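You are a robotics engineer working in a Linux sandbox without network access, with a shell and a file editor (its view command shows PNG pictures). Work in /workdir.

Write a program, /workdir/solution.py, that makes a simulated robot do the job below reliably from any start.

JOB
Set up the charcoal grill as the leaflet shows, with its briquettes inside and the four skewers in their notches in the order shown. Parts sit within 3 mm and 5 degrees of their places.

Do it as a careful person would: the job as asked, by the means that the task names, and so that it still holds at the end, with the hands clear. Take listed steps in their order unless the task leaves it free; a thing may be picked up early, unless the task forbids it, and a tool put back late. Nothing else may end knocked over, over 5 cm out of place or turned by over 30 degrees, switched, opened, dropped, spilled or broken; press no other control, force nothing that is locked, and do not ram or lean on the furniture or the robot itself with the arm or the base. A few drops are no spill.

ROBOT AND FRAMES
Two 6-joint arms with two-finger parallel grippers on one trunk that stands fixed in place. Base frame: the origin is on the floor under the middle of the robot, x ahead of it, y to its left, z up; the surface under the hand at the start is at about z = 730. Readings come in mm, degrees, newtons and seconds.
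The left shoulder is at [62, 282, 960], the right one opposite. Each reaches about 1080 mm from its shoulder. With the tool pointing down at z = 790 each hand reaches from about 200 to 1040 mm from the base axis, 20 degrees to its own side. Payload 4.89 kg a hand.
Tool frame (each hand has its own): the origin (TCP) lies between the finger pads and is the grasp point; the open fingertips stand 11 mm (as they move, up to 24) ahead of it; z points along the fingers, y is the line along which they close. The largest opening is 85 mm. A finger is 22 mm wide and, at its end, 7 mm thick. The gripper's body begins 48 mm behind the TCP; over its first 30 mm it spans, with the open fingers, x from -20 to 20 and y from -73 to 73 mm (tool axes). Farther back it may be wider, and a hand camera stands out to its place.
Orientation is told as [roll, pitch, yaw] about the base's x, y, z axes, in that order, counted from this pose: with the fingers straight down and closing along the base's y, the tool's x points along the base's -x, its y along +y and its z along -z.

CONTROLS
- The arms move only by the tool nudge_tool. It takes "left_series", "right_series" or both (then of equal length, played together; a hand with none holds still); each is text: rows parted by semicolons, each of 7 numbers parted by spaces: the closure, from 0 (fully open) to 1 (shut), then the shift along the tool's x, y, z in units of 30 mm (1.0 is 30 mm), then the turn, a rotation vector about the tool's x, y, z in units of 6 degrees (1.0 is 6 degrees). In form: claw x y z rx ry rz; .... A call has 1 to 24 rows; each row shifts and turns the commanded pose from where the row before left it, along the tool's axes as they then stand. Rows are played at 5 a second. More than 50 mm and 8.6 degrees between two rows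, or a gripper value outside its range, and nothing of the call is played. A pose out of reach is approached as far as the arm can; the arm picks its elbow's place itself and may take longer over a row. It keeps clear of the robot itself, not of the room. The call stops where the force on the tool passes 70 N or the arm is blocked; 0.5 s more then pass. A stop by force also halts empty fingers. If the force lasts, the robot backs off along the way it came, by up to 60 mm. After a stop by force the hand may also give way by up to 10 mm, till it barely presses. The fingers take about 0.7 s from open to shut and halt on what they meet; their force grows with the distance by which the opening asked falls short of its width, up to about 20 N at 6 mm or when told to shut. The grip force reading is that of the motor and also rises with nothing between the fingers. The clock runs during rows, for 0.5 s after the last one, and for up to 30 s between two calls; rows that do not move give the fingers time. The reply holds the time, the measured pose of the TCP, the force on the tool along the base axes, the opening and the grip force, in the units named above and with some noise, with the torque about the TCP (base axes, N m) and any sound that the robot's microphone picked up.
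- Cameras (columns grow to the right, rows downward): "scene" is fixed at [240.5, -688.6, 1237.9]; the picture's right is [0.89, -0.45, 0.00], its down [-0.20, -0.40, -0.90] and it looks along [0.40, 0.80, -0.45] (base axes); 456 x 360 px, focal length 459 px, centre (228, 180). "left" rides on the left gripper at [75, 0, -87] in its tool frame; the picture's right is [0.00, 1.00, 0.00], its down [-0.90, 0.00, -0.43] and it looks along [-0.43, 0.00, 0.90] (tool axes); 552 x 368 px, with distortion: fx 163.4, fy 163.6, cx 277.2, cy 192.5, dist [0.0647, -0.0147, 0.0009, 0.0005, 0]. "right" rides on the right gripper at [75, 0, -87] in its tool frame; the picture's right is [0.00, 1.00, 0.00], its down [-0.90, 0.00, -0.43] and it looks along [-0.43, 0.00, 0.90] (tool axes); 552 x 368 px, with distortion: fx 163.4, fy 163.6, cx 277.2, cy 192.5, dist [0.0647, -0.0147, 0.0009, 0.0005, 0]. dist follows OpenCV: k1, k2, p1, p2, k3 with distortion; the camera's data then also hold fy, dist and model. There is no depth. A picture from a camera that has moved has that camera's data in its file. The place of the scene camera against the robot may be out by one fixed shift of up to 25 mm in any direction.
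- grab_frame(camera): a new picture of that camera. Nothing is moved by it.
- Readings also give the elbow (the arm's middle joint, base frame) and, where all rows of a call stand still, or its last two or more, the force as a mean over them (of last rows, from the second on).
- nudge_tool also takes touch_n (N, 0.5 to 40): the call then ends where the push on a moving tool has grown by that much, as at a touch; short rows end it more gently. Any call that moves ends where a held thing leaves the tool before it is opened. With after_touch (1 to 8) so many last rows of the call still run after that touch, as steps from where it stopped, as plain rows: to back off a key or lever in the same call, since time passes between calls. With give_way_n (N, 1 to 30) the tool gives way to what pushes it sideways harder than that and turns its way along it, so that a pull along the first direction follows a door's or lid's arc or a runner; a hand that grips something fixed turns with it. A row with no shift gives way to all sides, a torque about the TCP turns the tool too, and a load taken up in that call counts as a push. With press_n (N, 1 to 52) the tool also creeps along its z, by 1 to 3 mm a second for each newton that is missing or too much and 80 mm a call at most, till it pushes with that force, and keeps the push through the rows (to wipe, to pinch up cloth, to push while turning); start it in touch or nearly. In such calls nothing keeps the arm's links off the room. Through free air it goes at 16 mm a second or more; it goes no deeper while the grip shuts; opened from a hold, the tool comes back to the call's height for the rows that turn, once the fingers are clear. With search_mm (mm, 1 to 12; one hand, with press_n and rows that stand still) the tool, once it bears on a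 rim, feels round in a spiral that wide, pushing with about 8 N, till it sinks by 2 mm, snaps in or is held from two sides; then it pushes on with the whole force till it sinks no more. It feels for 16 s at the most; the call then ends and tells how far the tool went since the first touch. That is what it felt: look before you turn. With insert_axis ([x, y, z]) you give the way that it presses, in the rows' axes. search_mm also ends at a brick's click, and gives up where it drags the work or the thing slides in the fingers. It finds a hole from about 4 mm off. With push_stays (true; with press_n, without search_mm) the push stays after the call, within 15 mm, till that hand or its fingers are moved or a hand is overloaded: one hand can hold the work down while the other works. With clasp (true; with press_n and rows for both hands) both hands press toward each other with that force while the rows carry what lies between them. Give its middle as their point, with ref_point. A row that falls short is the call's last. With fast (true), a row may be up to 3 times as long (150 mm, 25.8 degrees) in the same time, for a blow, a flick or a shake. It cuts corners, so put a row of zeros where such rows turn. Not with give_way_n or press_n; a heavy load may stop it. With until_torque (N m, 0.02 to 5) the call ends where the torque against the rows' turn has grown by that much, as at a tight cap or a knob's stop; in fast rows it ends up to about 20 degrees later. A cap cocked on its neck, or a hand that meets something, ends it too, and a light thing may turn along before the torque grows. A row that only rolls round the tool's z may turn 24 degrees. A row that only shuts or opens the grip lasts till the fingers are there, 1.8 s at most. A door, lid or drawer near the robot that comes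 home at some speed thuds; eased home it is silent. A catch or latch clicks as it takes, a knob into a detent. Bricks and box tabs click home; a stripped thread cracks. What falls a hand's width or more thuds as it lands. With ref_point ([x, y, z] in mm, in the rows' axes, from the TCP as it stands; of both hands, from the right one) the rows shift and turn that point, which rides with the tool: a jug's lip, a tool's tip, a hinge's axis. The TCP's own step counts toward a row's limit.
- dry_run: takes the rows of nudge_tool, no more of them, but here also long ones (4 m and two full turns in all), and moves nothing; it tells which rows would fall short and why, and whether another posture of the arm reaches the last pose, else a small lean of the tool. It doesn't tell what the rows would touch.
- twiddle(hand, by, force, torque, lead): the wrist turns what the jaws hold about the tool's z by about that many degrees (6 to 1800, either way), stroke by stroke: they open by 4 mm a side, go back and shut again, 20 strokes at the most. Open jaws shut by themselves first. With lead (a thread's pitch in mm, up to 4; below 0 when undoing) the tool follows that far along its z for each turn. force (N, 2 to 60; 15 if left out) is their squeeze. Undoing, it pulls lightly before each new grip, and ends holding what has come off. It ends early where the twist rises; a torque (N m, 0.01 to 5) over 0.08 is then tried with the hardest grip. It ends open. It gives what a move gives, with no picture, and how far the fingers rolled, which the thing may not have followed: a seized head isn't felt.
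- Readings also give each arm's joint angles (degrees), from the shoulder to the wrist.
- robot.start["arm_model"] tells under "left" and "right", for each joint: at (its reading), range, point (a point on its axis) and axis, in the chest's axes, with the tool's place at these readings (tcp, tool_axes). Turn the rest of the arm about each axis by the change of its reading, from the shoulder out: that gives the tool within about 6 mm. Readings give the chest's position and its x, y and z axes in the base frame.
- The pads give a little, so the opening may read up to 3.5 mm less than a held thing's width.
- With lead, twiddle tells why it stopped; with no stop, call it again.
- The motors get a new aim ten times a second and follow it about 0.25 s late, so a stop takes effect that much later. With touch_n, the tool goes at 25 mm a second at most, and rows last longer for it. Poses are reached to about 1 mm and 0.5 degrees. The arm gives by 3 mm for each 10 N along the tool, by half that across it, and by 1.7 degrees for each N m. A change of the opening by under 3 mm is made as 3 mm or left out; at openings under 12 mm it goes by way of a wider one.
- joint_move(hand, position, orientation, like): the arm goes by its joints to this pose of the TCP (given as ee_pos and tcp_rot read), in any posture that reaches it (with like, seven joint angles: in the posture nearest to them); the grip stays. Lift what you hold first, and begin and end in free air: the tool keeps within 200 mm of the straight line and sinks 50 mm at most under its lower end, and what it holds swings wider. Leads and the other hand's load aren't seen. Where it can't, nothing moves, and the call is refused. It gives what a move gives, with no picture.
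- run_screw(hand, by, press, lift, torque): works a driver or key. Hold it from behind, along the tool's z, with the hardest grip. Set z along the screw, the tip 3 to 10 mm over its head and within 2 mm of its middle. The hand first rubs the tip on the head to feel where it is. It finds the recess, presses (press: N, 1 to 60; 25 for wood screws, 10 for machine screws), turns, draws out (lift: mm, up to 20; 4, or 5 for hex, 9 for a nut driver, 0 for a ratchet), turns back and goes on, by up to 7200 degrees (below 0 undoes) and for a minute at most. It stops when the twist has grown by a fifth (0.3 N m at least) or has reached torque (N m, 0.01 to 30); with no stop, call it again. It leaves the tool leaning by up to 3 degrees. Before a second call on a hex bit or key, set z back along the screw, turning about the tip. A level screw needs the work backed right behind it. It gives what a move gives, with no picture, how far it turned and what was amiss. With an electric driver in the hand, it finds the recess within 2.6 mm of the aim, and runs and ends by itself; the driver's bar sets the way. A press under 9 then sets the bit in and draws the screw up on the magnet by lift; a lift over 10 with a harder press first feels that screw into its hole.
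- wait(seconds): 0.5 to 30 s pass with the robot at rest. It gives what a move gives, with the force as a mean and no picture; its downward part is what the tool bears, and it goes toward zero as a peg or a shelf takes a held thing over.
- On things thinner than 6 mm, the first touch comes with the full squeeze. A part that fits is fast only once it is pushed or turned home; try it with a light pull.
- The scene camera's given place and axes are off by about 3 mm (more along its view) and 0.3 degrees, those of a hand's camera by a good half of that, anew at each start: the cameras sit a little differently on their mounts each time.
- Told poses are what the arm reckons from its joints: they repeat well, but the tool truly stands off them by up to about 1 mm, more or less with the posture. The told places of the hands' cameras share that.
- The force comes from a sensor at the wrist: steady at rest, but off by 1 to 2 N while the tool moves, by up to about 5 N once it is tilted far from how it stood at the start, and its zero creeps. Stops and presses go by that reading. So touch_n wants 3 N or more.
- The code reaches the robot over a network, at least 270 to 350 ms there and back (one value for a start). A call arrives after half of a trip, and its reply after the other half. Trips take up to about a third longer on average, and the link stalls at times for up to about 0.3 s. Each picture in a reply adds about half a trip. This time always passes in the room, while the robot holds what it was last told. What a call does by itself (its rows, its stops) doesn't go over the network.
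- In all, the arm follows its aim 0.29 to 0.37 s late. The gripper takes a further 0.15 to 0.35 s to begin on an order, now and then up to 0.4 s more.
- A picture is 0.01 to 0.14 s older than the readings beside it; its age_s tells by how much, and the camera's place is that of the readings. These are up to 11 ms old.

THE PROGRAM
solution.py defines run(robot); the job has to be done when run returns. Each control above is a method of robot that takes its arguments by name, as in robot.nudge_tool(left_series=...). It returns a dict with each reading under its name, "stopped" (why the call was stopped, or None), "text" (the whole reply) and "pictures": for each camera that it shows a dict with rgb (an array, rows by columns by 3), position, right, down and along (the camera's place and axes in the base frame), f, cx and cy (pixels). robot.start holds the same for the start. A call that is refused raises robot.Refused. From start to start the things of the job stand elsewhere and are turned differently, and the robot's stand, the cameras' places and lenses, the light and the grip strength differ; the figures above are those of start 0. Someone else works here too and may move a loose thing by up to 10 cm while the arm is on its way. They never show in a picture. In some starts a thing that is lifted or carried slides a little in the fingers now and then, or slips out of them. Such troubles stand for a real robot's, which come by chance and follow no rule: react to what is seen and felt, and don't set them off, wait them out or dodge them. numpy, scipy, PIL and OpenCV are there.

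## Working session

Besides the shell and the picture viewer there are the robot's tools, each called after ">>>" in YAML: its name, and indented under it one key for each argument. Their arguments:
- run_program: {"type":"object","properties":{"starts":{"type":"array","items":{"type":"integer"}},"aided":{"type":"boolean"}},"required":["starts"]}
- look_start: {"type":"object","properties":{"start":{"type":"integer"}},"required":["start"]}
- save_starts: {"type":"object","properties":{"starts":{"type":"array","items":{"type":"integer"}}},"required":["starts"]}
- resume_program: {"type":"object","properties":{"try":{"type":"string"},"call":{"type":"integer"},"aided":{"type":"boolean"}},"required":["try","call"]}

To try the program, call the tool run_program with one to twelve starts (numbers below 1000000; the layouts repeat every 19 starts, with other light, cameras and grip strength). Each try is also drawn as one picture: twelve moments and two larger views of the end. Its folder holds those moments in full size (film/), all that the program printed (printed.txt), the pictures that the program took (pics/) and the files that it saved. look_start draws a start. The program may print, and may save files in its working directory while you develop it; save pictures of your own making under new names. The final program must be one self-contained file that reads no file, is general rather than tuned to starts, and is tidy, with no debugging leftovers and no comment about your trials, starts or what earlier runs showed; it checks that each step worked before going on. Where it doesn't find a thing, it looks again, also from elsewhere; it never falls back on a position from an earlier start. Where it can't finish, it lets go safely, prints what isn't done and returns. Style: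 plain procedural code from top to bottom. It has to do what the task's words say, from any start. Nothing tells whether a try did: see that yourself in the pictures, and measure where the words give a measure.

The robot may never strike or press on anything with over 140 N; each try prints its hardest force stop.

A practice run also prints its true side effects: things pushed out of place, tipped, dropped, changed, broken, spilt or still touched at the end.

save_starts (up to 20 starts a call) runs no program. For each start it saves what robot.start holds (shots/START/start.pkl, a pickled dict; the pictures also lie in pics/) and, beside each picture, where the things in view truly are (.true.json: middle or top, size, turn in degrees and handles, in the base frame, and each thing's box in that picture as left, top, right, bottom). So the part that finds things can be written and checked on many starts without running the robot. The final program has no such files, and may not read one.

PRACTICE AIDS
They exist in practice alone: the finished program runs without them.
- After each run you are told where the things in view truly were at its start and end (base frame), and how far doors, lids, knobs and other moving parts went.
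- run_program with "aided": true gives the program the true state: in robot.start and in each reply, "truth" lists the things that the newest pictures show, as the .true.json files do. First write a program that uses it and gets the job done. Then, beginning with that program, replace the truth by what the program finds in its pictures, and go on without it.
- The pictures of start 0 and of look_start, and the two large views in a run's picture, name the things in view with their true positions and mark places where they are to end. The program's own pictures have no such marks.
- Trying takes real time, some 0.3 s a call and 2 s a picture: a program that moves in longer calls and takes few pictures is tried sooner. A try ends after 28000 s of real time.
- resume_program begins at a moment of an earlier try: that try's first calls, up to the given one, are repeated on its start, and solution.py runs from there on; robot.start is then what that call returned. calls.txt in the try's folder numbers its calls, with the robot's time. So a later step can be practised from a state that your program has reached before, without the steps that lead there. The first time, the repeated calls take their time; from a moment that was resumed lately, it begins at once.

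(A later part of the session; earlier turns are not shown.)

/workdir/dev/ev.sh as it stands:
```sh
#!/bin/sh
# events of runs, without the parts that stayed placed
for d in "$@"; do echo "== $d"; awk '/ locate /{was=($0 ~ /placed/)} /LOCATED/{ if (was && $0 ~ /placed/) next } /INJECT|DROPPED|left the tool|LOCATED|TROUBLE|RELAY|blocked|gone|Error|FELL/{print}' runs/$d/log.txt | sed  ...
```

>>> run_program:
  starts: [400,401,402,403,404,405,406,407,408,409,410,411]
  aided: true

```text
start 400: the program ran to its end; ended at 988 s after 415 calls; force stops 0; side effects: none; picture: runs/021_start400/film.png
truly, at the start (base frame, mm): grill base middle [524.0, 126.0, 781.0], turned -94.0 degrees; ash pan middle [388.0, 311.0, 739.0], turned -88.0 degrees; fire grate middle [524.0, 391.0, 740.0], turned -116.0 degrees; charcoal briquette middle [679.0, 447.0, 742.0], turned -2.0 degrees; charcoal briquette middle [842.0, 513.0, 742.0], turned 119.0 degrees; charcoal briquette middle [689.0, 334.0, 742.0], turned 142.0 degrees; charcoal briquette middle [721.0, 261.0, 742.0], turned 90.0 degrees; charcoal briquette middle [783.0, 151.0, 742.0], turned 114.0 degrees; long clay wall middle [675.0, 110.0, 773.0], turned -90.0 degrees; short clay wall middle [635.0, 170.0, 773.0], turned -90.0 degrees; long clay wall middle [715.0, 110.0, 773.0], turned -90.0 degrees; short clay wall middle [635.0, 50.0, 773.0], turned -90.0 degrees; notched rail middle [634.0, -149.0, 739.0], turned -91.0 degrees; notched rail middle [689.0, -178.0, 739.0], turned -82.0 degrees; tomato skewer middle [495.0, -229.0, 758.0], turned -75.0 degrees; shallot skewer middle [463.0, -109.0, 758.0], turned -75.0 degrees
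truly, at the end (base frame, mm): grill base middle [524.0, 126.0, 781.0], turned -94.0 degrees; ash pan middle [524.0, 126.0, 759.0], turned -94.0 degrees; fire grate middle [524.0, 126.0, 772.0], turned -94.0 degrees; charcoal briquette middle [523.0, 125.0, 784.0], turned -94.0 degrees; charcoal briquette middle [526.0, 157.0, 784.0], turned 86.0 degrees; charcoal briquette middle [519.0, 62.0, 784.0], turned 86.0 degrees; charcoal briquette middle [525.0, 187.0, 784.0], turned 86.0 degrees; charcoal briquette middle [521.0, 94.0, 784.0], turned 86.0 degrees; long clay wall middle [574.0, 123.0, 785.0], turned -94.0 degrees; short clay wall middle [531.0, 226.0, 785.0], turned -4.0 degrees; long clay wall middle [474.0, 130.0, 785.0], turned -94.0 degrees; short clay wall middle [517.0, 26.0, 785.0], turned -3.0 degrees; notched rail middle [634.0, -149.0, 739.0], turned -91.0 degrees; notched rail middle [689.0, -178.0, 739.0], turned -82.0 degrees; tomato skewer middle [495.0, -229.0, 758.0], turned -75.0 degrees; shallot skewer middle [463.0, -109.0, 758.0], turned -75.0 degrees

start 401: the program ran to its end; ended at 820 s after 360 calls; force stops 0; side effects: none; picture: runs/021_start401/film.png
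truly, at the start (base frame, mm): grill base middle [563.0, 195.0, 781.0], turned -85.0 degrees; ash pan middle [477.0, 429.0, 739.0], turned -124.0 degrees; fire grate middle [617.0, 527.0, 740.0], turned -95.0 degrees; charcoal briquette middle [438.0, 274.0, 742.0], turned 33.0 degrees; charcoal briquette middle [880.0, 508.0, 742.0], turned -155.0 degrees; charcoal briquette middle [614.0, 388.0, 742.0], turned 42.0 degrees; charcoal briquette middle [820.0, 490.0, 742.0], turned 16.0 degrees; charcoal briquette middle [723.0, 477.0, 742.0], turned 67.0 degrees; long clay wall middle [752.0, 239.0, 773.0], turned -72.0 degrees; short clay wall middle [696.0, 284.0, 773.0], turned -72.0 degrees; long clay wall middle [791.0, 251.0, 773.0], turned -72.0 degrees; short clay wall middle [732.0, 169.0, 773.0], turned -72.0 degrees; notched rail middle [699.0, -111.0, 739.0], turned -79.0 degrees; notched rail middle [854.0, -139.0, 739.0], turned 88.0 degrees; tomato skewer middle [540.0, -151.0, 758.0], turned -64.0 degrees; shallot skewer middle [486.0, -40.0, 758.0], turned -64.0 degrees
truly, at the end (base frame, mm): grill base middle [563.0, 195.0, 781.0], turned -85.0 degrees; ash pan middle [563.0, 195.0, 759.0], turned -85.0 degrees; fire grate middle [564.0, 195.0, 772.0], turned -85.0 degrees; charcoal briquette middle [559.0, 257.0, 784.0], turned 95.0 degrees; charcoal briquette middle [566.0, 164.0, 784.0], turned 94.0 degrees; charcoal briquette middle [561.0, 227.0, 784.0], turned 95.0 degrees; charcoal briquette middle [569.0, 132.0, 784.0], turned -85.0 degrees; charcoal briquette middle [563.0, 194.0, 784.0], turned 95.0 degrees; long clay wall middle [513.0, 191.0, 785.0], turned -85.0 degrees; short clay wall middle [571.0, 94.0, 785.0], turned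 5.0 degrees; long clay wall middle [614.0, 199.0, 785.0], turned -85.0 degrees; short clay wall middle [554.0, 294.0, 785.0], turned 5.0 degrees; notched rail middle [699.0, -111.0, 739.0], turned -79.0 degrees; notched rail middle [854.0, -139.0, 739.0], turned 88.0 degrees; tomato skewer middle [540.0, -151.0, 758.0], turned -64.0 degrees; shallot skewer middle [486.0, -40.0, 758.0], turned -64.0 degrees

start 402: the program ran to its end; ended at 1108 s after 480 calls; force stops 0; side effects: none; picture: runs/021_start402/film.png
truly, at the start (base frame, mm): grill base middle [659.0, 151.0, 781.0], turned 82.0 degrees; ash pan middle [596.0, 406.0, 739.0], turned 90.0 degrees; fire grate middle [715.0, 389.0, 740.0], turned -98.0 degrees; charcoal briquette middle [843.0, 529.0, 742.0], turned 136.0 degrees; charcoal briquette middle [832.0, 382.0, 742.0], turned 102.0 degrees; charcoal briquette middle [956.0, 196.0, 742.0], turned -168.0 degrees; charcoal briquette middle [933.0, 395.0, 742.0], turned -100.0 degrees; charcoal briquette middle [991.0, 540.0, 742.0], turned -41.0 degrees; long clay wall middle [847.0, 200.0, 773.0], turned -93.0 degrees; short clay wall middle [810.0, 262.0, 773.0], turned -93.0 degrees; long clay wall middle [887.0, 198.0, 773.0], turned -93.0 degrees; short clay wall middle [804.0, 142.0, 773.0], turned -93.0 degrees; notched rail middle [819.0, -123.0, 739.0], turned -103.0 degrees; notched rail middle [974.0, -144.0, 739.0], turned -79.0 degrees; tomato skewer middle [664.0, -140.0, 758.0], turned -91.0 degrees; shallot skewer middle [666.0, -16.0, 758.0], turned -91.0 degrees
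truly, at the end (base frame, mm): grill base middle [659.0, 151.0, 781.0], turned 82.0 degrees; ash pan middle [660.0, 151.0, 759.0], turned 82.0 degrees; fire grate middle [660.0, 151.0, 772.0], turned -99.0 degrees; charcoal briquette middle [654.0, 119.0, 784.0], turned 81.0 degrees; charcoal briquette middle [648.0, 88.0, 784.0], turned 81.0 degrees; charcoal briquette middle [669.0, 214.0, 784.0], turned -99.0 degrees; charcoal briquette middle [664.0, 182.0, 784.0], turned -98.0 degrees; charcoal briquette middle [660.0, 151.0, 784.0], turned -98.0 degrees; long clay wall middle [709.0, 144.0, 785.0], turned -99.0 degrees; short clay wall middle [644.0, 52.0, 785.0], turned -9.0 degrees; long clay wall middle [610.0, 157.0, 785.0], turned -98.0 degrees; short clay wall middle [675.0, 250.0, 785.0], turned 172.0 degrees; notched rail middle [819.0, -123.0, 739.0], turned -103.0 degrees; notched rail middle [974.0, -144.0, 739.0], turned -79.0 degrees; tomato skewer middle [664.0, -140.0, 758.0], turned -91.0 degrees; shallot skewer middle [666.0, -16.0, 758.0], turned -91.0 degrees

start 403: the program ran to its end; ended at 1176 s after 470 calls; force stops 0; side effects: none; picture: runs/021_start403/film.png
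truly, at the start (base frame, mm): grill base middle [519.0, 124.0, 781.0], turned 23.0 degrees; ash pan middle [443.0, 396.0, 739.0], turned 93.0 degrees; fire grate middle [560.0, 349.0, 740.0], turned -103.0 degrees; charcoal briquette middle [795.0, 372.0, 742.0], turned 172.0 degrees; charcoal briquette middle [723.0, 359.0, 742.0], turned -22.0 degrees; charcoal briquette middle [696.0, 467.0, 742.0], turned 100.0 degrees; charcoal briquette middle [737.0, 274.0, 742.0], turned -106.0 degrees; charcoal briquette middle [649.0, 541.0, 742.0], turned -174.0 degrees; long clay wall middle [764.0, 96.0, 773.0], turned -92.0 degrees; short clay wall middle [726.0, 158.0, 773.0], turned -92.0 degrees; long clay wall middle [804.0, 95.0, 773.0], turned -92.0 degrees; short clay wall middle [722.0, 38.0, 773.0], turned -92.0 degrees; notched rail middle [685.0, -146.0, 739.0], turned -83.0 degrees; notched rail middle [836.0, -169.0, 739.0], turned -109.0 degrees; tomato skewer middle [553.0, -157.0, 758.0], turned -89.0 degrees; shallot skewer middle [550.0, -33.0, 758.0], turned -89.0 degrees
truly, at the end (base frame, mm): grill base middle [519.0, 124.0, 781.0], turned 23.0 degrees; ash pan middle [519.0, 123.0, 759.0], turned 23.0 degrees; fire grate middle [519.0, 124.0, 772.0], turned -157.0 degrees; charcoal briquette middle [520.0, 124.0, 784.0], turned -157.0 degrees; charcoal briquette middle [576.0, 148.0, 784.0], turned 24.0 degrees; charcoal briquette middle [490.0, 112.0, 784.0], turned 23.0 degrees; charcoal briquette middle [462.0, 99.0, 784.0], turned -157.0 degrees; charcoal briquette middle [548.0, 136.0, 784.0], turned -156.0 degrees; long clay wall middle [539.0, 78.0, 785.0], turned 23.0 degrees; short clay wall middle [427.0, 86.0, 785.0], turned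 -67.0 degrees; long clay wall middle [499.0, 170.0, 785.0], turned -157.0 degrees; short clay wall middle [611.0, 164.0, 785.0], turned -67.0 degrees; notched rail middle [685.0, -146.0, 739.0], turned -83.0 degrees; notched rail middle [836.0, -169.0, 739.0], turned -109.0 degrees; tomato skewer middle [553.0, -157.0, 758.0], turned -89.0 degrees; shallot skewer middle [550.0, -33.0, 758.0], turned -89.0 degrees
solution.py:1592: UserWarning: Gimbal lock detected. Setting third angle to zero since it is not possible to uniquely determine all angles.
  if after: after(r, *a, **k)
solution.py:1590: UserWarning: Gimbal lock detected. Setting third angle to zero since it is not possible to uniquely determine all angles.
  if before: before(*a, **k)

start 404: the program ran to its end; ended at 1166 s after 476 calls; force stops 0; side effects: none; picture: runs/021_start404/film.png
truly, at the start (base frame, mm): grill base middle [625.0, 128.0, 781.0], turned -93.0 degrees; ash pan middle [512.0, 478.0, 739.0], turned 106.0 degrees; fire grate middle [665.0, 366.0, 740.0], turned -90.0 degrees; charcoal briquette middle [499.0, 263.0, 742.0], turned -137.0 degrees; charcoal briquette middle [846.0, 513.0, 742.0], turned -12.0 degrees; charcoal briquette middle [764.0, 464.0, 742.0], turned 161.0 degrees; charcoal briquette middle [652.0, 539.0, 742.0], turned 109.0 degrees; charcoal briquette middle [837.0, 364.0, 742.0], turned -33.0 degrees; long clay wall middle [803.0, 200.0, 773.0], turned -82.0 degrees; short clay wall middle [756.0, 254.0, 773.0], turned -82.0 degrees; long clay wall middle [843.0, 205.0, 773.0], turned -82.0 degrees; short clay wall middle [772.0, 135.0, 773.0], turned -82.0 degrees; notched rail middle [878.0, -145.0, 739.0], turned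 98.0 degrees; notched rail middle [741.0, -131.0, 739.0], turned 128.0 degrees; tomato skewer middle [528.0, -182.0, 758.0], turned -95.0 degrees; shallot skewer middle [539.0, -58.0, 758.0], turned -95.0 degrees
truly, at the end (base frame, mm): grill base middle [625.0, 128.0, 781.0], turned -93.0 degrees; ash pan middle [626.0, 128.0, 759.0], turned 87.0 degrees; fire grate middle [625.0, 129.0, 772.0], turned -93.0 degrees; charcoal briquette middle [629.0, 190.0, 784.0], turned -93.0 degrees; charcoal briquette middle [624.0, 96.0, 784.0], turned -93.0 degrees; charcoal briquette middle [625.0, 129.0, 784.0], turned 87.0 degrees; charcoal briquette middle [627.0, 159.0, 784.0], turned 87.0 degrees; charcoal briquette middle [622.0, 65.0, 784.0], turned -93.0 degrees; long clay wall middle [676.0, 125.0, 785.0], turned 87.0 degrees; short clay wall middle [630.0, 228.0, 785.0], turned -3.0 degrees; long clay wall middle [575.0, 131.0, 785.0], turned -93.0 degrees; short clay wall middle [619.0, 28.0, 785.0], turned -3.0 degrees; notched rail middle [878.0, -145.0, 739.0], turned 98.0 degrees; notched rail middle [741.0, -131.0, 739.0], turned 128.0 degrees; tomato skewer middle [528.0, -182.0, 758.0], turned -95.0 degrees; shallot skewer middle [539.0, -58.0, 758.0], turned -95.0 degrees
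solution.py:1592: UserWarning: Gimbal lock detected. Setting third angle to zero since it is not possible to uniquely determine all angles.
  if after: after(r, *a, **k)
solution.py:1590: UserWarning: Gimbal lock detected. Setting third angle to zero since it is not possible to uniquely determine all angles.
  if before: before(*a, **k)

start 405: the program ran to its end; ended at 1064 s after 445 calls; force stops 0; side effects: none; picture: runs/021_start405/film.png
truly, at the start (base frame, mm): grill base middle [683.0, 177.0, 781.0], turned -90.0 degrees; ash pan middle [556.0, 410.0, 739.0], turned -85.0 degrees; fire grate middle [663.0, 407.0, 740.0], turned -96.0 degrees; charcoal briquette middle [576.0, 90.0, 742.0], turned 158.0 degrees; charcoal briquette middle [541.0, 264.0, 742.0], turned -171.0 degrees; charcoal briquette middle [876.0, 471.0, 742.0], turned -110.0 degrees; charcoal briquette middle [649.0, 578.0, 742.0], turned -52.0 degrees; charcoal briquette middle [754.0, 543.0, 742.0], turned 0.0 degrees; long clay wall middle [861.0, 171.0, 773.0], turned -70.0 degrees; short clay wall middle [803.0, 213.0, 773.0], turned -70.0 degrees; long clay wall middle [898.0, 185.0, 773.0], turned -70.0 degrees; short clay wall middle [844.0, 101.0, 773.0], turned -70.0 degrees; notched rail middle [775.0, -87.0, 739.0], turned -88.0 degrees; notched rail middle [870.0, -144.0, 739.0], turned 63.0 degrees; tomato skewer middle [624.0, -176.0, 758.0], turned -79.0 degrees; shallot skewer middle [600.0, -54.0, 758.0], turned -79.0 degrees
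truly, at the end (base frame, mm): grill base middle [683.0, 177.0, 781.0], turned -90.0 degrees; ash pan middle [684.0, 177.0, 759.0], turned -90.0 degrees; fire grate middle [683.0, 177.0, 772.0], turned -90.0 degrees; charcoal briquette middle [682.0, 113.0, 784.0], turned 90.0 degrees; charcoal briquette middle [683.0, 240.0, 784.0], turned -90.0 degrees; charcoal briquette middle [683.0, 208.0, 784.0], turned -90.0 degrees; charcoal briquette middle [682.0, 147.0, 784.0], turned -90.0 degrees; charcoal briquette middle [683.0, 177.0, 784.0], turned -90.0 degrees; long clay wall middle [733.0, 177.0, 785.0], turned -90.0 degrees; short clay wall middle [682.0, 277.0, 785.0], turned 0.0 degrees; long clay wall middle [633.0, 177.0, 785.0], turned -91.0 degrees; short clay wall middle [682.0, 77.0, 785.0], turned 0.0 degrees; notched rail middle [775.0, -87.0, 739.0], turned -88.0 degrees; notched rail middle [870.0, -144.0, 739.0], turned 63.0 degrees; tomato skewer middle [624.0, -176.0, 758.0], turned -79.0 degrees; shallot skewer middle [600.0, -54.0, 758.0], turned -79.0 degrees

start 406: the program ran to its end; ended at 1096 s after 457 calls; force stops 0; side effects: none; picture: runs/021_start406/film.png
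truly, at the start (base frame, mm): grill base middle [573.0, 115.0, 781.0], turned -121.0 degrees; ash pan middle [547.0, 395.0, 739.0], turned 82.0 degrees; fire grate middle [666.0, 347.0, 740.0], turned -90.0 degrees; charcoal briquette middle [824.0, 368.0, 742.0], turned 60.0 degrees; charcoal briquette middle [827.0, 471.0, 742.0], turned -98.0 degrees; charcoal briquette middle [864.0, 266.0, 742.0], turned -33.0 degrees; charcoal briquette middle [783.0, 541.0, 742.0], turned 126.0 degrees; charcoal briquette middle [709.0, 509.0, 742.0], turned 29.0 degrees; long clay wall middle [821.0, 95.0, 773.0], turned -93.0 degrees; short clay wall middle [784.0, 157.0, 773.0], turned -93.0 degrees; long clay wall middle [861.0, 93.0, 773.0], turned -93.0 degrees; short clay wall middle [778.0, 37.0, 773.0], turned -93.0 degrees; notched rail middle [731.0, -125.0, 739.0], turned -90.0 degrees; notched rail middle [819.0, -161.0, 739.0], turned 110.0 degrees; tomato skewer middle [602.0, -232.0, 758.0], turned -98.0 degrees; shallot skewer middle [619.0, -110.0, 758.0], turned -98.0 degrees
truly, at the end (base frame, mm): grill base middle [573.0, 115.0, 781.0], turned -121.0 degrees; ash pan middle [573.0, 115.0, 759.0], turned 59.0 degrees; fire grate middle [574.0, 115.0, 772.0], turned -121.0 degrees; charcoal briquette middle [606.0, 168.0, 784.0], turned 59.0 degrees; charcoal briquette middle [573.0, 115.0, 784.0], turned 59.0 degrees; charcoal briquette middle [541.0, 61.0, 784.0], turned -121.0 degrees; charcoal briquette middle [557.0, 88.0, 784.0], turned -121.0 degrees; charcoal briquette middle [589.0, 142.0, 784.0], turned 59.0 degrees; long clay wall middle [616.0, 89.0, 785.0], turned -121.0 degrees; short clay wall middle [625.0, 200.0, 785.0], turned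 -31.0 degrees; long clay wall middle [530.0, 141.0, 785.0], turned -121.0 degrees; short clay wall middle [521.0, 29.0, 785.0], turned -31.0 degrees; notched rail middle [731.0, -125.0, 739.0], turned -90.0 degrees; notched rail middle [819.0, -161.0, 739.0], turned 110.0 degrees; tomato skewer middle [602.0, -232.0, 758.0], turned -98.0 degrees; shallot skewer middle [619.0, -110.0, 758.0], turned -98.0 degrees

start 407: the program ran to its end; ended at 888 s after 387 calls; force stops 0; side effects: none; picture: runs/021_start407/film.png
truly, at the start (base frame, mm): grill base middle [516.0, 102.0, 781.0], turned -85.0 degrees; ash pan middle [383.0, 406.0, 739.0], turned -82.0 degrees; fire grate middle [496.0, 344.0, 740.0], turned -90.0 degrees; charcoal briquette middle [390.0, 115.0, 742.0], turned -70.0 degrees; charcoal briquette middle [770.0, 450.0, 742.0], turned 46.0 degrees; charcoal briquette middle [549.0, 494.0, 742.0], turned 36.0 degrees; charcoal briquette middle [629.0, 473.0, 742.0], turned -134.0 degrees; charcoal briquette middle [586.0, 308.0, 742.0], turned 147.0 degrees; long clay wall middle [708.0, 109.0, 773.0], turned -72.0 degrees; short clay wall middle [652.0, 155.0, 773.0], turned -72.0 degrees; long clay wall middle [746.0, 122.0, 773.0], turned -72.0 degrees; short clay wall middle [688.0, 40.0, 773.0], turned -72.0 degrees; notched rail middle [596.0, -183.0, 739.0], turned -78.0 degrees; notched rail middle [700.0, -182.0, 739.0], turned 104.0 degrees; tomato skewer middle [423.0, -208.0, 758.0], turned -87.0 degrees; shallot skewer middle [416.0, -84.0, 758.0], turned -87.0 degrees
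truly, at the end (base frame, mm): grill base middle [516.0, 102.0, 781.0], turned -85.0 degrees; ash pan middle [517.0, 102.0, 759.0], turned -85.0 degrees; fire grate middle [516.0, 102.0, 772.0], turned -85.0 degrees; charcoal briquette middle [521.0, 39.0, 784.0], turned -85.0 degrees; charcoal briquette middle [514.0, 134.0, 784.0], turned 95.0 degrees; charcoal briquette middle [516.0, 102.0, 784.0], turned -85.0 degrees; charcoal briquette middle [511.0, 164.0, 784.0], turned -85.0 degrees; charcoal briquette middle [519.0, 70.0, 784.0], turned 95.0 degrees; long clay wall middle [466.0, 98.0, 785.0], turned -85.0 degrees; short clay wall middle [506.0, 202.0, 785.0], turned 5.0 degrees; long clay wall middle [566.0, 106.0, 785.0], turned -85.0 degrees; short clay wall middle [524.0, 2.0, 785.0], turned 5.0 degrees; notched rail middle [596.0, -183.0, 739.0], turned -78.0 degrees; notched rail middle [700.0, -182.0, 739.0], turned 104.0 degrees; tomato skewer middle [423.0, -208.0, 758.0], turned -87.0 degrees; shallot skewer middle [416.0, -84.0, 758.0], turned -87.0 degrees

start 408: the program ran to its end; ended at 1435 s after 535 calls; force stops 0; side effects: none; picture: runs/021_start408/film.png
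truly, at the start (base frame, mm): grill base middle [514.0, 174.0, 781.0], turned -94.0 degrees; ash pan middle [453.0, 400.0, 739.0], turned 94.0 degrees; fire grate middle [573.0, 402.0, 740.0], turned -91.0 degrees; charcoal briquette middle [705.0, 314.0, 742.0], turned -135.0 degrees; charcoal briquette middle [845.0, 415.0, 742.0], turned -122.0 degrees; charcoal briquette middle [656.0, 408.0, 742.0], turned -147.0 degrees; charcoal briquette middle [733.0, 458.0, 742.0], turned 170.0 degrees; charcoal briquette middle [729.0, 573.0, 742.0], turned -114.0 degrees; long clay wall middle [707.0, 136.0, 773.0], turned -82.0 degrees; short clay wall middle [658.0, 190.0, 773.0], turned -82.0 degrees; long clay wall middle [746.0, 142.0, 773.0], turned -82.0 degrees; short clay wall middle [676.0, 71.0, 773.0], turned -82.0 degrees; notched rail middle [738.0, -167.0, 739.0], turned -100.0 degrees; notched rail middle [675.0, -175.0, 739.0], turned 93.0 degrees; tomato skewer middle [487.0, -171.0, 758.0], turned -105.0 degrees; shallot skewer middle [519.0, -51.0, 758.0], turned -105.0 degrees
truly, at the end (base frame, mm): grill base middle [514.0, 174.0, 781.0], turned -94.0 degrees; ash pan middle [515.0, 173.0, 759.0], turned 86.0 degrees; fire grate middle [514.0, 173.0, 772.0], turned -94.0 degrees; charcoal briquette middle [517.0, 236.0, 784.0], turned -94.0 degrees; charcoal briquette middle [514.0, 174.0, 784.0], turned -94.0 degrees; charcoal briquette middle [516.0, 205.0, 784.0], turned -94.0 degrees; charcoal briquette middle [510.0, 111.0, 784.0], turned 86.0 degrees; charcoal briquette middle [511.0, 143.0, 784.0], turned -94.0 degrees; long clay wall middle [463.0, 178.0, 785.0], turned -94.0 degrees; short clay wall middle [519.0, 274.0, 785.0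], turned -4.0 degrees; long clay wall middle [564.0, 170.0, 785.0], turned 86.0 degrees; short clay wall middle [506.0, 74.0, 785.0], turned -4.0 degrees; notched rail middle [738.0, -167.0, 739.0], turned -100.0 degrees; notched rail middle [675.0, -175.0, 739.0], turned 93.0 degrees; tomato skewer middle [487.0, -171.0, 758.0], turned -105.0 degrees; shallot skewer middle [520.0, -51.0, 758.0], turned -105.0 degrees
solution.py:1592: UserWarning: Gimbal lock detected. Setting third angle to zero since it is not possible to uniquely determine all angles.
  if after: after(r, *a, **k)
solution.py:1590: UserWarning: Gimbal lock detected. Setting third angle to zero since it is not possible to uniquely determine all angles.
  if before: before(*a, **k)

start 409: the program ran to its end; ended at 950 s after 408 calls; force stops 0; side effects: none; picture: runs/021_start409/film.png
truly, at the start (base frame, mm): grill base middle [618.0, 103.0, 781.0], turned -91.0 degrees; ash pan middle [511.0, 380.0, 739.0], turned 105.0 degrees; fire grate middle [696.0, 342.0, 740.0], turned -127.0 degrees; charcoal briquette middle [840.0, 431.0, 742.0], turned 142.0 degrees; charcoal briquette middle [893.0, 55.0, 742.0], turned 70.0 degrees; charcoal briquette middle [744.0, 535.0, 742.0], turned -134.0 degrees; charcoal briquette middle [620.0, 527.0, 742.0], turned -148.0 degrees; charcoal briquette middle [843.0, 346.0, 742.0], turned -102.0 degrees; long clay wall middle [777.0, 94.0, 773.0], turned -92.0 degrees; short clay wall middle [739.0, 155.0, 773.0], turned -92.0 degrees; long clay wall middle [817.0, 92.0, 773.0], turned -92.0 degrees; short clay wall middle [735.0, 35.0, 773.0], turned -92.0 degrees; notched rail middle [726.0, -190.0, 739.0], turned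 -109.0 degrees; notched rail middle [822.0, -217.0, 739.0], turned -102.0 degrees; tomato skewer middle [548.0, -194.0, 758.0], turned -86.0 degrees; shallot skewer middle [539.0, -70.0, 758.0], turned -86.0 degrees
truly, at the end (base frame, mm): grill base middle [618.0, 103.0, 781.0], turned -91.0 degrees; ash pan middle [618.0, 103.0, 759.0], turned 89.0 degrees; fire grate middle [618.0, 103.0, 772.0], turned -91.0 degrees; charcoal briquette middle [618.0, 72.0, 784.0], turned 89.0 degrees; charcoal briquette middle [617.0, 103.0, 784.0], turned 89.0 degrees; charcoal briquette middle [619.0, 136.0, 784.0], turned -91.0 degrees; charcoal briquette middle [617.0, 40.0, 784.0], turned 88.0 degrees; charcoal briquette middle [619.0, 166.0, 784.0], turned -91.0 degrees; long clay wall middle [668.0, 101.0, 785.0], turned -91.0 degrees; short clay wall middle [617.0, 3.0, 785.0], turned 179.0 degrees; long clay wall middle [568.0, 103.0, 785.0], turned -91.0 degrees; short clay wall middle [619.0, 202.0, 785.0], turned -1.0 degrees; notched rail middle [726.0, -190.0, 739.0], turned -109.0 degrees; notched rail middle [822.0, -217.0, 739.0], turned -102.0 degrees; tomato skewer middle [548.0, -194.0, 758.0], turned -86.0 degrees; shallot skewer middle [539.0, -70.0, 758.0], turned -86.0 degrees

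start 410: the program ran to its end; ended at 1012 s after 433 calls; force stops 0; side effects: none; picture: runs/021_start410/film.png
truly, at the start (base frame, mm): grill base middle [522.0, 157.0, 781.0], turned -95.0 degrees; ash pan middle [434.0, 373.0, 739.0], turned 33.0 degrees; fire grate middle [578.0, 381.0, 740.0], turned -90.0 degrees; charcoal briquette middle [690.0, 484.0, 742.0], turned -6.0 degrees; charcoal briquette middle [705.0, 368.0, 742.0], turned -50.0 degrees; charcoal briquette middle [485.0, 524.0, 742.0], turned -155.0 degrees; charcoal briquette middle [621.0, 592.0, 742.0], turned 165.0 degrees; charcoal briquette middle [791.0, 495.0, 742.0], turned -136.0 degrees; long clay wall middle [675.0, 160.0, 773.0], turned -90.0 degrees; short clay wall middle [635.0, 220.0, 773.0], turned -90.0 degrees; long clay wall middle [715.0, 160.0, 773.0], turned -90.0 degrees; short clay wall middle [635.0, 100.0, 773.0], turned -90.0 degrees; notched rail middle [615.0, -117.0, 739.0], turned -86.0 degrees; notched rail middle [693.0, -75.0, 739.0], turned -75.0 degrees; tomato skewer middle [497.0, -157.0, 758.0], turned -89.0 degrees; shallot skewer middle [494.0, -33.0, 758.0], turned -89.0 degrees
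truly, at the end (base frame, mm): grill base middle [522.0, 157.0, 781.0], turned -95.0 degrees; ash pan middle [521.0, 157.0, 759.0], turned 85.0 degrees; fire grate middle [522.0, 157.0, 772.0], turned -95.0 degrees; charcoal briquette middle [520.0, 125.0, 784.0], turned -94.0 degrees; charcoal briquette middle [518.0, 95.0, 784.0], turned -95.0 degrees; charcoal briquette middle [522.0, 157.0, 784.0], turned 85.0 degrees; charcoal briquette middle [525.0, 187.0, 784.0], turned 85.0 degrees; charcoal briquette middle [528.0, 220.0, 784.0], turned -95.0 degrees; long clay wall middle [473.0, 161.0, 785.0], turned -95.0 degrees; short clay wall middle [513.0, 58.0, 785.0], turned 175.0 degrees; long clay wall middle [573.0, 153.0, 785.0], turned -95.0 degrees; short clay wall middle [529.0, 257.0, 785.0], turned -5.0 degrees; notched rail middle [615.0, -117.0, 739.0], turned -86.0 degrees; notched rail middle [693.0, -75.0, 739.0], turned -75.0 degrees; tomato skewer middle [497.0, -157.0, 758.0], turned -89.0 degrees; shallot skewer middle [494.0, -33.0, 758.0], turned -89.0 degrees

start 411: the program ran to its end; ended at 1735 s after 582 calls; force stops 0; side effects: none; picture: runs/021_start411/film.png
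truly, at the start (base frame, mm): grill base middle [528.0, 200.0, 781.0], turned -93.0 degrees; ash pan middle [411.0, 433.0, 739.0], turned -78.0 degrees; fire grate middle [654.0, 440.0, 740.0], turned 1.0 degrees; charcoal briquette middle [419.0, 281.0, 742.0], turned 7.0 degrees; charcoal briquette middle [737.0, 544.0, 742.0], turned -78.0 degrees; charcoal briquette middle [496.0, 571.0, 742.0], turned 160.0 degrees; charcoal briquette middle [766.0, 592.0, 742.0], turned 89.0 degrees; charcoal briquette middle [594.0, 555.0, 742.0], turned -65.0 degrees; long clay wall middle [675.0, 210.0, 773.0], turned -90.0 degrees; short clay wall middle [635.0, 270.0, 773.0], turned -90.0 degrees; long clay wall middle [715.0, 210.0, 773.0], turned -90.0 degrees; short clay wall middle [635.0, 150.0, 773.0], turned -90.0 degrees; notched rail middle [803.0, 61.0, 739.0], turned 88.0 degrees; notched rail middle [723.0, -36.0, 739.0], turned -85.0 degrees; tomato skewer middle [589.0, -130.0, 758.0], turned -93.0 degrees; shallot skewer middle [596.0, -6.0, 758.0], turned -93.0 degrees
truly, at the end (base frame, mm): grill base middle [528.0, 200.0, 781.0], turned -93.0 degrees; ash pan middle [528.0, 200.0, 759.0], turned -93.0 degrees; fire grate middle [528.0, 200.0, 772.0], turned -93.0 degrees; charcoal briquette middle [525.0, 139.0, 784.0], turned -93.0 degrees; charcoal briquette middle [529.0, 231.0, 784.0], turned -94.0 degrees; charcoal briquette middle [526.0, 169.0, 784.0], turned 87.0 degrees; charcoal briquette middle [528.0, 200.0, 784.0], turned 87.0 degrees; charcoal briquette middle [492.0, 470.0, 742.0], turned -90.0 degrees; long clay wall middle [675.0, 210.0, 773.0], turned -90.0 degrees; short clay wall middle [642.0, 500.0, 765.0], turned -45.0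 degrees; long clay wall middle [715.0, 210.0, 773.0], turned -90.0 degrees; short clay wall middle [532.0, 270.0, 790.0], turned -39.0 degrees; notched rail middle [803.0, 61.0, 739.0], turned 88.0 degrees; notched rail middle [723.0, -36.0, 739.0], turned -85.0 degrees; tomato skewer middle [589.0, -130.0, 758.0], turned -93.0 degrees; shallot skewer middle [596.0, -6.0, 758.0], turned -93.0 degrees
Stopped: the briquette would not go in. Not in place: briquette, short wall, long wall.
```

```bash
cd /workdir && for s in 400 401 402 403 404 405 406 407 408 409 410; do echo "$s: $(awk '/DROPPED/{printf " |D:%s", $5} /left the tool/{printf " SLIP"} /==== plan/{ if ($0 ~ /DRAG/) printf " drag"; else if ($0 ~ /RELAY/) {match($0,/across [0-9.]+/); printf " r%s", substr($0,RSTART+7,RLENGTH-7)} } /pick_up -> False/{printf " pf"} /blocked/{printf " blk"} /gone/{printf " gone"}' runs/021_start$s/log.txt)"; done; N=70 dev/ev.sh 021_start411
```

```text
400:  SLIP pf pf r27 |D:short |D:short |D:long |D:long
401:  |D:short |D:short |D:long |D:long
402:  blk r27 |D:short |D:short |D:long |D:long blk
403:  pf r27 r27 |D:short |D:short |D:long r70 |D:long
404:  pf r27 SLIP r27 |D:short SLIP |D:long r70 |D:long
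405:  blk SLIP r27 |D:short |D:short |D:long |D:long
406:  SLIP pf SLIP |D:short |D:short |D:long |D:long
407:  |D:short |D:short |D:long |D:long
408:  pf |D:short |D:short |D:long drag r70 r70 blk |D:long r70
409:  r27 r27 |D:short |D:short |D:long |D:long
410:  pf SLIP r27 |D:short |D:long |D:long
== 021_start411
30 INJECT on ('short wall', 'long wall')
110 LOCATED briquette 1.17 [670.5 594.4 730. -0. 0. -65.2] ERR [-1.4 0.1 -0.3] -0.2 tilt 0/0.0
122 LOCATED briquette 1.14 [531. 264.8 770.6 0. -0. 87.4] placed ERR [125.9 -0.2 -1.7] 0.4 tilt 0/0.0
199 !! DROPPED short wall row 14 [537.8, 299.7, 927.5]
212 LOCATED short wall 0.87 [554.1 296. 784.7 78.4 -11.2 -37.8] ERR [0.5 1.5 0.5] 1.2 tilt 76/78.6
212 LOCATED briquette 0.63 [535.3 337. 730. -0. 0. 86.6] ERR [106.2 0.1 -42.3] 0.6 tilt 0/0.0
212 ==== plan briquette [535.3 337. 730. -0. 0. 86.6] left across 56 tilts 16 16 to [582. 440. 730. 0. 0. 90.] RELAY 4.0
224 LOCATED briquette 0.65 [559.1 333.2 730. -0. -0. 73.1] ERR [106.5 0.9 -42.3] -12.9 tilt 0/0.0
235 LOCATED briquette 0.57 [558.3 333.4 730. -0. 0. 72.4] ERR [106.5 3. -42.3] -13.6 tilt 0/0.0
235 ==== plan briquette [558.3 333.4 730. -0. 0. 72.4] left across 56 tilts 40 40 to [492. 470. 730. 0. 0. 135.] RELAY 8.3
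249 LOCATED briquette 0.59 [558.3 331.3 730. 0. 0. 68.2] ERR [104. 10.2 -42.3] -17.8 tilt 0/0.0
260 LOCATED briquette 0.61 [555.6 330.8 730. -0. -0. 65.7] ERR [101.9 16.8 -42.3] -20.3 tilt 0/0.0
260 ==== plan DRAG RELAY briquette [555.6 330.8 730. -0. -0. 65.7] left [555.6 330.8 777.9 0. 0. 90. ] [10.3 22.8]
276 LOCATED briquette 0.61 [547. 335.7 730. 0. 0. 71.9] ERR [105.1 15.5 -42.3] -14.1 tilt 0/0.0
287 LOCATED briquette 0.56 [561. 331.9 730. -0. -0. 74.4] ERR [105.8 -3.7 -42.3] -11.6 tilt 0/0.0
287 ==== plan briquette [561. 331.9 730. -0. -0. 74.4] left across 56 tilts 40 40 to [492. 470. 730. 0. 0. 135.] RELAY 8.4
299 LOCATED briquette 0.63 [563.5 330.4 730. -0. 0. 73.1] ERR [105.2 -4.2 -42.3] -12.9 tilt 0/0.0
310 LOCATED briquette 0.63 [575.9 328.9 730. -0. 0. 82.7] ERR [103.1 -34.1 -42.3] -3.3 tilt 0/0.0
310 ==== plan briquette [575.9 328.9 730. -0. 0. 82.7] left across 56 tilts 48 48 to [582. 470. 730. 0. 0. 0.] RELAY 9.5
330 LOCATED briquette 0.57 [564. 330.9 730. 0. 0. 74.6] ERR [105.6 -7.2 -42.3] -11.4 tilt 0/0.0
341 LOCATED briquette 0.62 [555.7 335.2 732.5 -0.9 -14.2 78.3] ERR [91.6 -3.7 -64.6] -7.7 tilt 0/14.2
341 ==== plan briquette [555.7 335.2 732.5 -0.9 -14.2 78.3] left across 56 tilts 18 32 to [492. 470. 730. 0. 0. 135.] RELAY 6.6
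355 LOCATED briquette 0.58 [550.9 332.7 730. -0. -0. 68.3] ERR [102.6 17.2 -42.3] -17.7 tilt 0/0.0
366 LOCATED briquette 0.57 [538. 335.2 730. 0. -0. 72.4] ERR [102.1 23. -42.3] -13.6 tilt 0/0.0
366 ==== plan briquette [538. 335.2 730. 0. -0. 72.4] left across 56 tilts 40 40 to [552. 470. 730. 0. 0. 0.] RELAY 8.6
380 LOCATED briquette 0.59 [561.2 330.8 730. -0. 0. 73.9] ERR [104.8 -3.3 -42.3] -12.1 tilt 0/0.0
391 LOCATED briquette 0.58 [553.6 333.3 730. 0. -0. 71.9] ERR [104.8 8.4 -42.3] -14.1 tilt 0/0.0
391 ==== plan briquette [553.6 333.3 730. 0. -0. 71.9] left across 56 tilts 40 40 to [492. 470. 730. 0. 0. 135.] RELAY 8.7
403 LOCATED briquette 0.60 [560.7 325.6 730. -0. 0. 89.6] ERR [94.8 -31.1 -42.3] 3.6 tilt 0/0.0
414 LOCATED briquette 0.57 [558.4 334.1 730. -0. -0. 69.9] ERR [106.9 7.9 -42.3] -16.1 tilt 0/0.0
414 ==== plan briquette [558.4 334.1 730. -0. -0. 69.9] left across 56 tilts 40 40 to [552. 470. 730. 0. 0. 0.] RELAY 9.1
426 LOCATED briquette 0.51 [541.9 338.2 730. 0. -0. 75.1] ERR [107. 15. -42.3] -10.9 tilt 0/0.0
437 LOCATED briquette 0.62 [561.7 332.3 730. -0. -0. 75.1] ERR [106.3 -5.5 -42.3] -10.9 tilt 0/0.0
437 ==== plan briquette [561.7 332.3 730. -0. -0. 75.1] left across 56 tilts 40 40 to [492. 470. 730. 0. 0. 135.] RELAY 8.3
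449 LOCATED briquette 0.57 [562.9 333.4 730. -0. -0. 74.2] ERR [107.7 -4.8 -42.3] -11.8 tilt 0/0.0
460 LOCATED briquette 0.63 [562.3 334.2 735.4 5.8 -25. 82.4] ERR [76.2 -28.1 -75. ] -3.6 tilt 0/25.6
460 ==== plan short wall [636.2 269.8 737.2 0.2 -0. -90.2] left across 10 tilts 8 8 to [642. 500. 730. 0. 0. -45.] RELAY 3.7
473 !! DROPPED short wall row 4 [644.3, 497.7, 904.0]
486 LOCATED short wall 0.96 [642. 500. 730. 0.1 -0. -45.2] ERR [0. -0. 0.] -0.2 tilt 0/0.1
486 LOCATED briquette 0.62 [555.4 343.2 730. 0. 0. 77.7] ERR [115.3 -1.9 -42.3] -8.3 tilt 0/0.0
486 ==== plan briquette [555.4 343.2 730. 0. 0. 77.7] left across 56 tilts 8 8 to [492. 470. 730. 0. 0. 90.] RELAY 3.0
498 LOCATED briquette 0.63 [547.5 333.2 730. 0. 0. 70.5] ERR [102.5 16.6 -42.3] -15.5 tilt 0/0.0
509 LOCATED briquette 0.55 [558.9 332. 730. -0. -0. 74. ] ERR [105.3 -0.9 -42.3] -12.0 tilt 0/0.0
547 LOCATED briquette 1.15 [670.5 593.7 730. -0. 0. -65.7] ERR [-0.9 -0.1 -0.3] -0.7 tilt 0/0.0
547 ==== plan briquette [670.5 593.7 730. -0. 0. -65.7] left across 56 tilts 16 16 to [492. 470. 730. 0. 0. -90.] RELAY 4.9
565 ==== plan briquette [492. 470. 730. 0. 0. -90.] left across 56 tilts 0 0 to [492. 470. 730. 0. 0. -90.] RELAY 1.8
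582 ==== plan briquette [492. 470. 730. 0. 0. -90.] left across 56 tilts 0 0 to [492. 470. 730. 0. 0. -90.] RELAY 1.8
582 !! TROUBLE the briquette would not go in
```

```bash
cd /workdir && awk -F'[][ ]' '$2>=76 && $2<=124' runs/021_start411/log.txt | cut -c1-175 | grep -v "    fit" | head -70
```

```text
[77 174s]  look left [418.7 279.3 873.2 -0.1 -0.4 6.5] vs aim [-0.4 -1.1 -0.9 -0.1 -0.4 0.1]
[77 174s]   judge1 briquette d [0.1 0. -0.2 0. 0. 0.9] 0.93 0.93 ERR [0. -0.6 -0.5] 0.3 tilt 0/0.0 
[79 177s]  look left [419. 280.2 791.5 0.2 0.2 7.5] vs aim [-0.1 -0.2 0.3 0.2 0.2 0.2]
[79 177s]   judge1 briquette d [0.4 0.1 -0.2 0. -0. -0.3] 0.94 0.98 ERR [0.4 -0.5 -0.5] 0.1 tilt 0/0.0 
[84 188s]  pick_up -> True
[85 188s]  look left [419.2 280.7 885. -0.1 -0.2 7. ] vs aim [-0.3 0.2 0.3 -0.1 -0.2 -0. ]
[85 188s]   HELD briquette True d [-0.7 0. -0.2 0. 0. -0. ] w 56.2 F 19.7 nominal ERR [1.2 -0.5 -0.1] 0.0 tilt 0/0.2
[87 194s]  look left [524.7 138.9 885.3 -0.1 -0.1 -92.7] vs aim [-1.3 0.1 0.5 -0.2 -0.2 -0. ]
[87 194s]   HELD briquette True d [-0.2 0. -0.5 0. -0.2 -0. ] w 56.2 F 20.0 nominal ERR [0.1 -0.4 0.2] 0.3 tilt 0/0.2
[90 200s]  look left [524.9 137.6 812.9 -0.2 -0.1 -92.7] vs aim [0.3 -0.1 -0.4 -0.2 -0. -0.1]
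[90 200s]   HELD briquette True d [-0.3 0. -0.5 0. -0.1 -0. ] w 56.2 F 19.9 nominal ERR [0.4 -0.2 -0.2] 0.3 tilt 0/0.2
[92 203s]    call left {'touch_n': 5} [524.7, 137.9, 799.1] F [-0.2, 0.4, 0.9] w 56.2 TOUCH 14 
[92 206s]  let go at [-62.8 -0.1 43.7 0. 0.3 -180. ] F [-0.2, 0.4, 0.9]
[95 212s]  insert -> in
[96 212s]  look left [524.6 138.7 875.5 0. 0.4 -92.7] vs aim [-0.8 -0.1 -0.5 -0.1 0. -0. ]
[96 212s]   judge1 briquette d [-1.9 -0.3 0.5 -0.1 0.5 -0.2] 0.71 0.88 ERR [-1.4 -0.5 -1. ] 0.1 tilt 0/0.5 
[96 212s] ==== plan briquette [594.3 555.4 730.2 0. -0. -65. ] left across 56 tilts 8 8 to [62.6 0. 180. ] 3.8
[98 219s]  look left [594.5 553. 874.1 0.3 7.7 -64.9] vs aim [0.1 -0.8 -0.9 0.2 -0.3 0.1]
[98 219s]   judge1 briquette d [-0.9 -0.1 -0.1 0. 0. 0.2] 0.84 0.93 ERR [-1.1 0.3 -0.4] 0.2 tilt 0/0.0 
[100 222s]  look left [594.7 553.6 790.9 -0.3 8. -64.9] vs aim [0.5 -0.2 -0.2 -0.2 0. -0.1]
[100 222s]   judge1 briquette d [-2.6 -1.8 -0. 0. -0. -0.5] 0.11 0.00 ERR [-1.5 -87.4 -0.3] -0.2 tilt 0/0.0 
[100 222s] !! TAKE STOCK briquette [593.8 556.1 729.9 0. 0. -64.8]
[103 229s]  look left [584.7 492.9 913.1 0. -14.7 -106.3] vs aim [-0.7 0.1 -0.7 0.1 0.3 0.3]
[105 234s]  look left [574. 551.7 914.4 -0.3 -14.9 -16.7] vs aim [0.2 -0.5 0.4 -0.4 0.1 -0.1]
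[108 243s]  look left [589.1 535.9 913.9 -0.1 -15.2 73.4] vs aim [-0.7 -1.2 0.1 -0.1 -0.2 0. ]
[110 249s]  look left [613.1 551.9 914.4 0. -15.2 163.4] vs aim [0.4 -1.5 0.3 0. -0.2 -0. ]
[110 249s]   judge4 briquette d [-0. 0.8 -0.2 0. 0. 0.3] 0.91 0.97 ERR [0.6 0.5 -0.5] 0.2 tilt 0/0.0 [496.7 571.3 729.8 0. 0. -19.8]
[110 249s]   judge4 briquette d [-1.3 -0.3 -0.7 -0. 0. -0.5] 0.77 0.93 ERR [-0.8 0.2 -1. ] -0.8 tilt 0/0.0 [737. 544.8 729.3 -0. 0. -78.8]
[110 249s]   judge4 briquette d [-0.2 0.3 0.1 0. 0. -0.6] 0.93 0.96 ERR [-0.7 0.1 -0.2] -0.5 tilt 0/0.0 [766.1 592.7 730.1 0. 0. -91.5]
[110 249s]  locate briquette [593.8 556.1 729.9 0. 0. -64.8] 
[110 249s]   judge4 briquette d [-0.1 -0.1 -0.6 -0.1 0.2 0. ] 0.92 0.96 ERR [-1.5 0.3 -0.5] -0.1 tilt 0/1.1 [670.4 594.6 729.8 -0.8 0.7 -65.1]
[110 249s]   judge4 briquette d [-0.8 -0.5 -1.1 -1.2 2.8 -0.6] 0.91 0.96 ERR [-1.4 0.2 -0.4] -0.1 tilt 0/3.2 [670.7 593.7 729.8 -0.5 -3.2 -65.1]
[110 249s]   judge4 briquette d [-0.1 0.3 -1.6 0.3 -1.3 0.4] 0.87 0.96 ERR [-1.3 0.1 -0.7] -0.7 tilt 0/6.8 [669.9 595.5 729.8 -0.5 6.8 -65.7]
[110 249s]   judge4 briquette d [-1. 0.1 -1.9 0.2 -0.6 0.7] 0.83 0.96 ERR [-1.3 0.2 -0.2] -0.3 tilt 0/25.4 [672.8 589.5 730.7 -0.2 -25.4 -65.3]
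[110 249s]   judge4 briquette d [0.1 1. -3.3 0.7 -4.4 1.1] 0.79 0.96 ERR [-1.5 0.8 -1.7] -0.9 tilt 0/17.3 [672.7 591. 728.8 -0.6 -17.3 -65.9]
[110 249s]   judge4 briquette d [1.1 0.6 -2.4 -0.4 -1.5 0.3] 0.82 0.96 ERR [-0.7 0.5 -0.9] -0.5 tilt 0/15.4 [669.4 596.7 730. -1.9 15.3 -65.5]
[110 249s]   judge4 briquette d [0. -0.3 0. -0. 0. -0.1] 0.89 0.96 ERR [-1.4 0.1 -0.3] -0.2 tilt 0/0.0 [670.5 594.4 730. -0. 0. -65.2]
[110 249s]   judge4 briquette d [-0.1 -0.2 0. -0. 0. -0.6] 0.89 0.96 ERR [-1.4 0.1 -0.3] -0.1 tilt 0/0.0 [670.5 594.4 730. -0. 0. -65.1]
[110 249s]   judge4 briquette d [-0.7 0.3 0. -0. 0. 0.9] 0.86 0.96 ERR [-1.5 0.1 -0.3] -0.2 tilt 0/0.0 [670.5 594.4 730. -0. 0. -65.2]
[110 249s]   judge4 briquette d [0.7 0.1 -0.1 0. 0. 0. ] 0.36 0.48 ERR [125.5 0.2 -1.7] 0.3 tilt 0/0.0 [530.6 264.4 770.6 0. -0. 87.3]
[110 249s]   judge4 briquette d [-1.4 0.4 -0.3 0. 0. -0. ] 0.70 0.47 ERR [-126.3 0.1 -1.8] 0.3 tilt 0/0.0 [531.2 265.2 770.5 -0. 0. -92.7]
[110 249s]   judge4 briquette d [-0. 0. 0. 0. 0. 0.] 0.00 0.59 ERR [31. 0.2 -1.6] 0.3 tilt 0/0.0 [526.3 169.9 770.7 0. -0. 87.3]
[110 249s]   judge4 briquette d [0. 0. 0. -0. 0. 0.] 0.00 0.59 ERR [-31. -0.2 -1.6] 0.3 tilt 0/0.0 [526.3 169.9 770.7 -0. 0. -92.7]
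[110 249s]   judge4 briquette d [0.1 0. -0. 0. -0. 0.1] 0.40 0.47 ERR [93.7 0.1 -1.6] 0.3 tilt 0/0.0 [529.2 232.6 770.7 0. -0. 87.3]
[110 249s]   judge4 briquette d [-0.2 -0.7 -0.1 0. 0. -0.1] 0.45 0.47 ERR [-93.8 -1. -1.6] 0.2 tilt 0/0.0 [528.6 232.7 770.7 -0. 0. -92.8]
[110 249s]   judge4 briquette d [-0.1 0.6 0. 0. 0. -0. ] 0.39 0.56 ERR [62.1 0.8 -1.6] 0.3 tilt 0/0.0 [527.2 201.1 770.8 0. -0. 87.3]
[110 249s]   judge4 briquette d [0.3 -0.7 0.1 0. -0. -0.1] 0.31 0.56 ERR [-62. -0.9 -1.5] 0.2 tilt 0/0.0 [527.1 201. 770.8 -0. 0. -92.8]
[110 249s]  LOCATED briquette 1.17 [670.5 594.4 730. -0. 0. -65.2] ERR [-1.4 0.1 -0.3] -0.2 tilt 0/0.0
[115 269s]  look left [611.6 478.7 913.9 -0. -15. -107. ] vs aim [0.3 -1.8 -0.1 -0.1 -0. -0.1]
[117 274s]  look left [624.7 529.2 913.8 -0.2 -15.1 -16.5] vs aim [0.4 -1.3 -0.2 -0.1 -0.1 0.4]
[120 284s]  look left [666.4 574.9 913.2 -0. -15.4 72.9] vs aim [0. -1.7 -0.7 -0.1 -0.4 -0.2]
[122 290s]  look left [663.9 545.6 914.7 -0.2 -15. 163.3] vs aim [0.7 -1. 0.6 -0.2 -0. 0.2]
[122 290s]   judge4 briquette d [0.1 -0.3 0.3 0. -0. -0.4] 0.76 0.94 ERR [0.6 0.1 -0. ] -0.3 tilt 0/0.0 [496.7 570.9 730.3 0. -0. -20.3]
[122 290s]   judge4 briquette d [0.4 0.9 -0.3 0. -0. 0.7] 0.76 0.93 ERR [-0.4 1.1 -0.6] -0.1 tilt 0/0.0 [738. 544.6 729.7 0. -0. -78.1]
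[122 290s]   judge4 briquette d [-0.6 0.2 -0.1 -0. 0. 0.6] 0.99 0.98 ERR [-1.3 0.4 -0.4] 0.1 tilt 0/0.0 [766.4 593.3 729.9 -0. 0. -90.9]
[122 290s]  locate briquette [670.5 594.4 730. -0. 0. -65.2] 
[122 290s]   judge4 briquette d [-0.1 -0.1 -0.5 1.4 -0.6 0.2] 0.85 0.96 ERR [-0.9 -0.5 -0.5] -0.6 tilt 0/2.1 [670.3 594.1 729.9 1.2 1.7 -65.6]
[122 290s]   judge4 briquette d [-0.8 -0.2 -1.1 0.2 1. 0.2] 0.83 0.96 ERR [-1. -0.3 -0.5] -0.7 tilt 0/2.9 [670.7 593.3 729.7 0.5 -2.9 -65.7]
[122 290s]   judge4 briquette d [-0.1 0.3 -1.7 -1. -1.5 1. ] 0.78 0.96 ERR [-1.1 0.2 -0.7] 0.1 tilt 0/12.3 [671.7 591.6 729.7 -0.9 -12.2 -64.9]
[122 290s]   judge4 briquette d [0.6 -0.5 -1.5 1. -2.1 -0.8] 0.87 0.95 ERR [-0.7 -0.3 -0.9] -0.7 tilt 0/8.7 [669.8 595.3 729.7 0.9 8.7 -65.7]
[122 290s]   judge4 briquette d [-0.3 -0.3 -0. 0. -0. 0.2] 0.84 0.96 ERR [-1. -0.3 -0.3] -0.6 tilt 0/0.0 [670.3 593.8 730. 0. -0. -65.6]
[122 290s]   judge4 briquette d [-0.5 -0.2 -0. 0. -0. 0.3] 0.84 0.96 ERR [-1. -0.3 -0.3] -0.6 tilt 0/0.0 [670.4 593.8 730. 0. -0. -65.6]
[122 290s]   judge4 briquette d [-0.2 0. -0. 0. -0. 0.4] 0.85 0.95 ERR [-1. -0.3 -0.3] -0.5 tilt 0/0.0 [670.3 593.7 730. 0. -0. -65.5]
[122 290s]   judge4 briquette d [1. -0.2 -0.2 0. 0. 0.1] 1.00 0.48 ERR [125.9 -0.2 -1.7] 0.4 tilt 0/0.0 [531. 264.8 770.6 0. -0. 87.4]
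[122 290s]   judge4 briquette d [-1. 0.2 -0.2 -0. -0. -0. ] 0.82 0.48 ERR [-125.8 0. -1.7] 0.3 tilt 0/0.0 [531. 264.7 770.6 -0. 0. -92.7]
[122 290s]   judge4 briquette d [-0. 0. 0. 0. 0. 0.] 0.00 0.58 ERR [31. 0.2 -1.6] 0.3 tilt 0/0.0 [526.3 169.9 770.7 0. -0. 87.3]
[122 290s]   judge4 briquette d [0. 0. 0. -0. 0. 0.] 0.00 0.58 ERR [-31. -0.2 -1.6] 0.3 tilt 0/0.0 [526.3 169.9 770.7 -0. 0. -92.7]
[122 290s]   judge4 briquette d [0. 0. 0. 0. 0. 0.] 0.00 0.47 ERR [93.6 0.2 -1.6] 0.3 tilt 0/0.0 [529.2 232.5 770.8 0. -0. 87.3]
[122 290s]   judge4 briquette d [0. 0. 0. -0. 0. 0.] 0.00 0.47 ERR [-93.6 -0.2 -1.6] 0.3 tilt 0/0.0 [529.2 232.5 770.8 -0. 0. -92.7]
[122 290s]   judge4 briquette d [-0. 0. 0. 0. 0. 0.] 0.00 0.48 ERR [62.3 0.2 -1.6] 0.3 tilt 0/0.0 [527.8 201.2 770.7 0. -0. 87.3]
```

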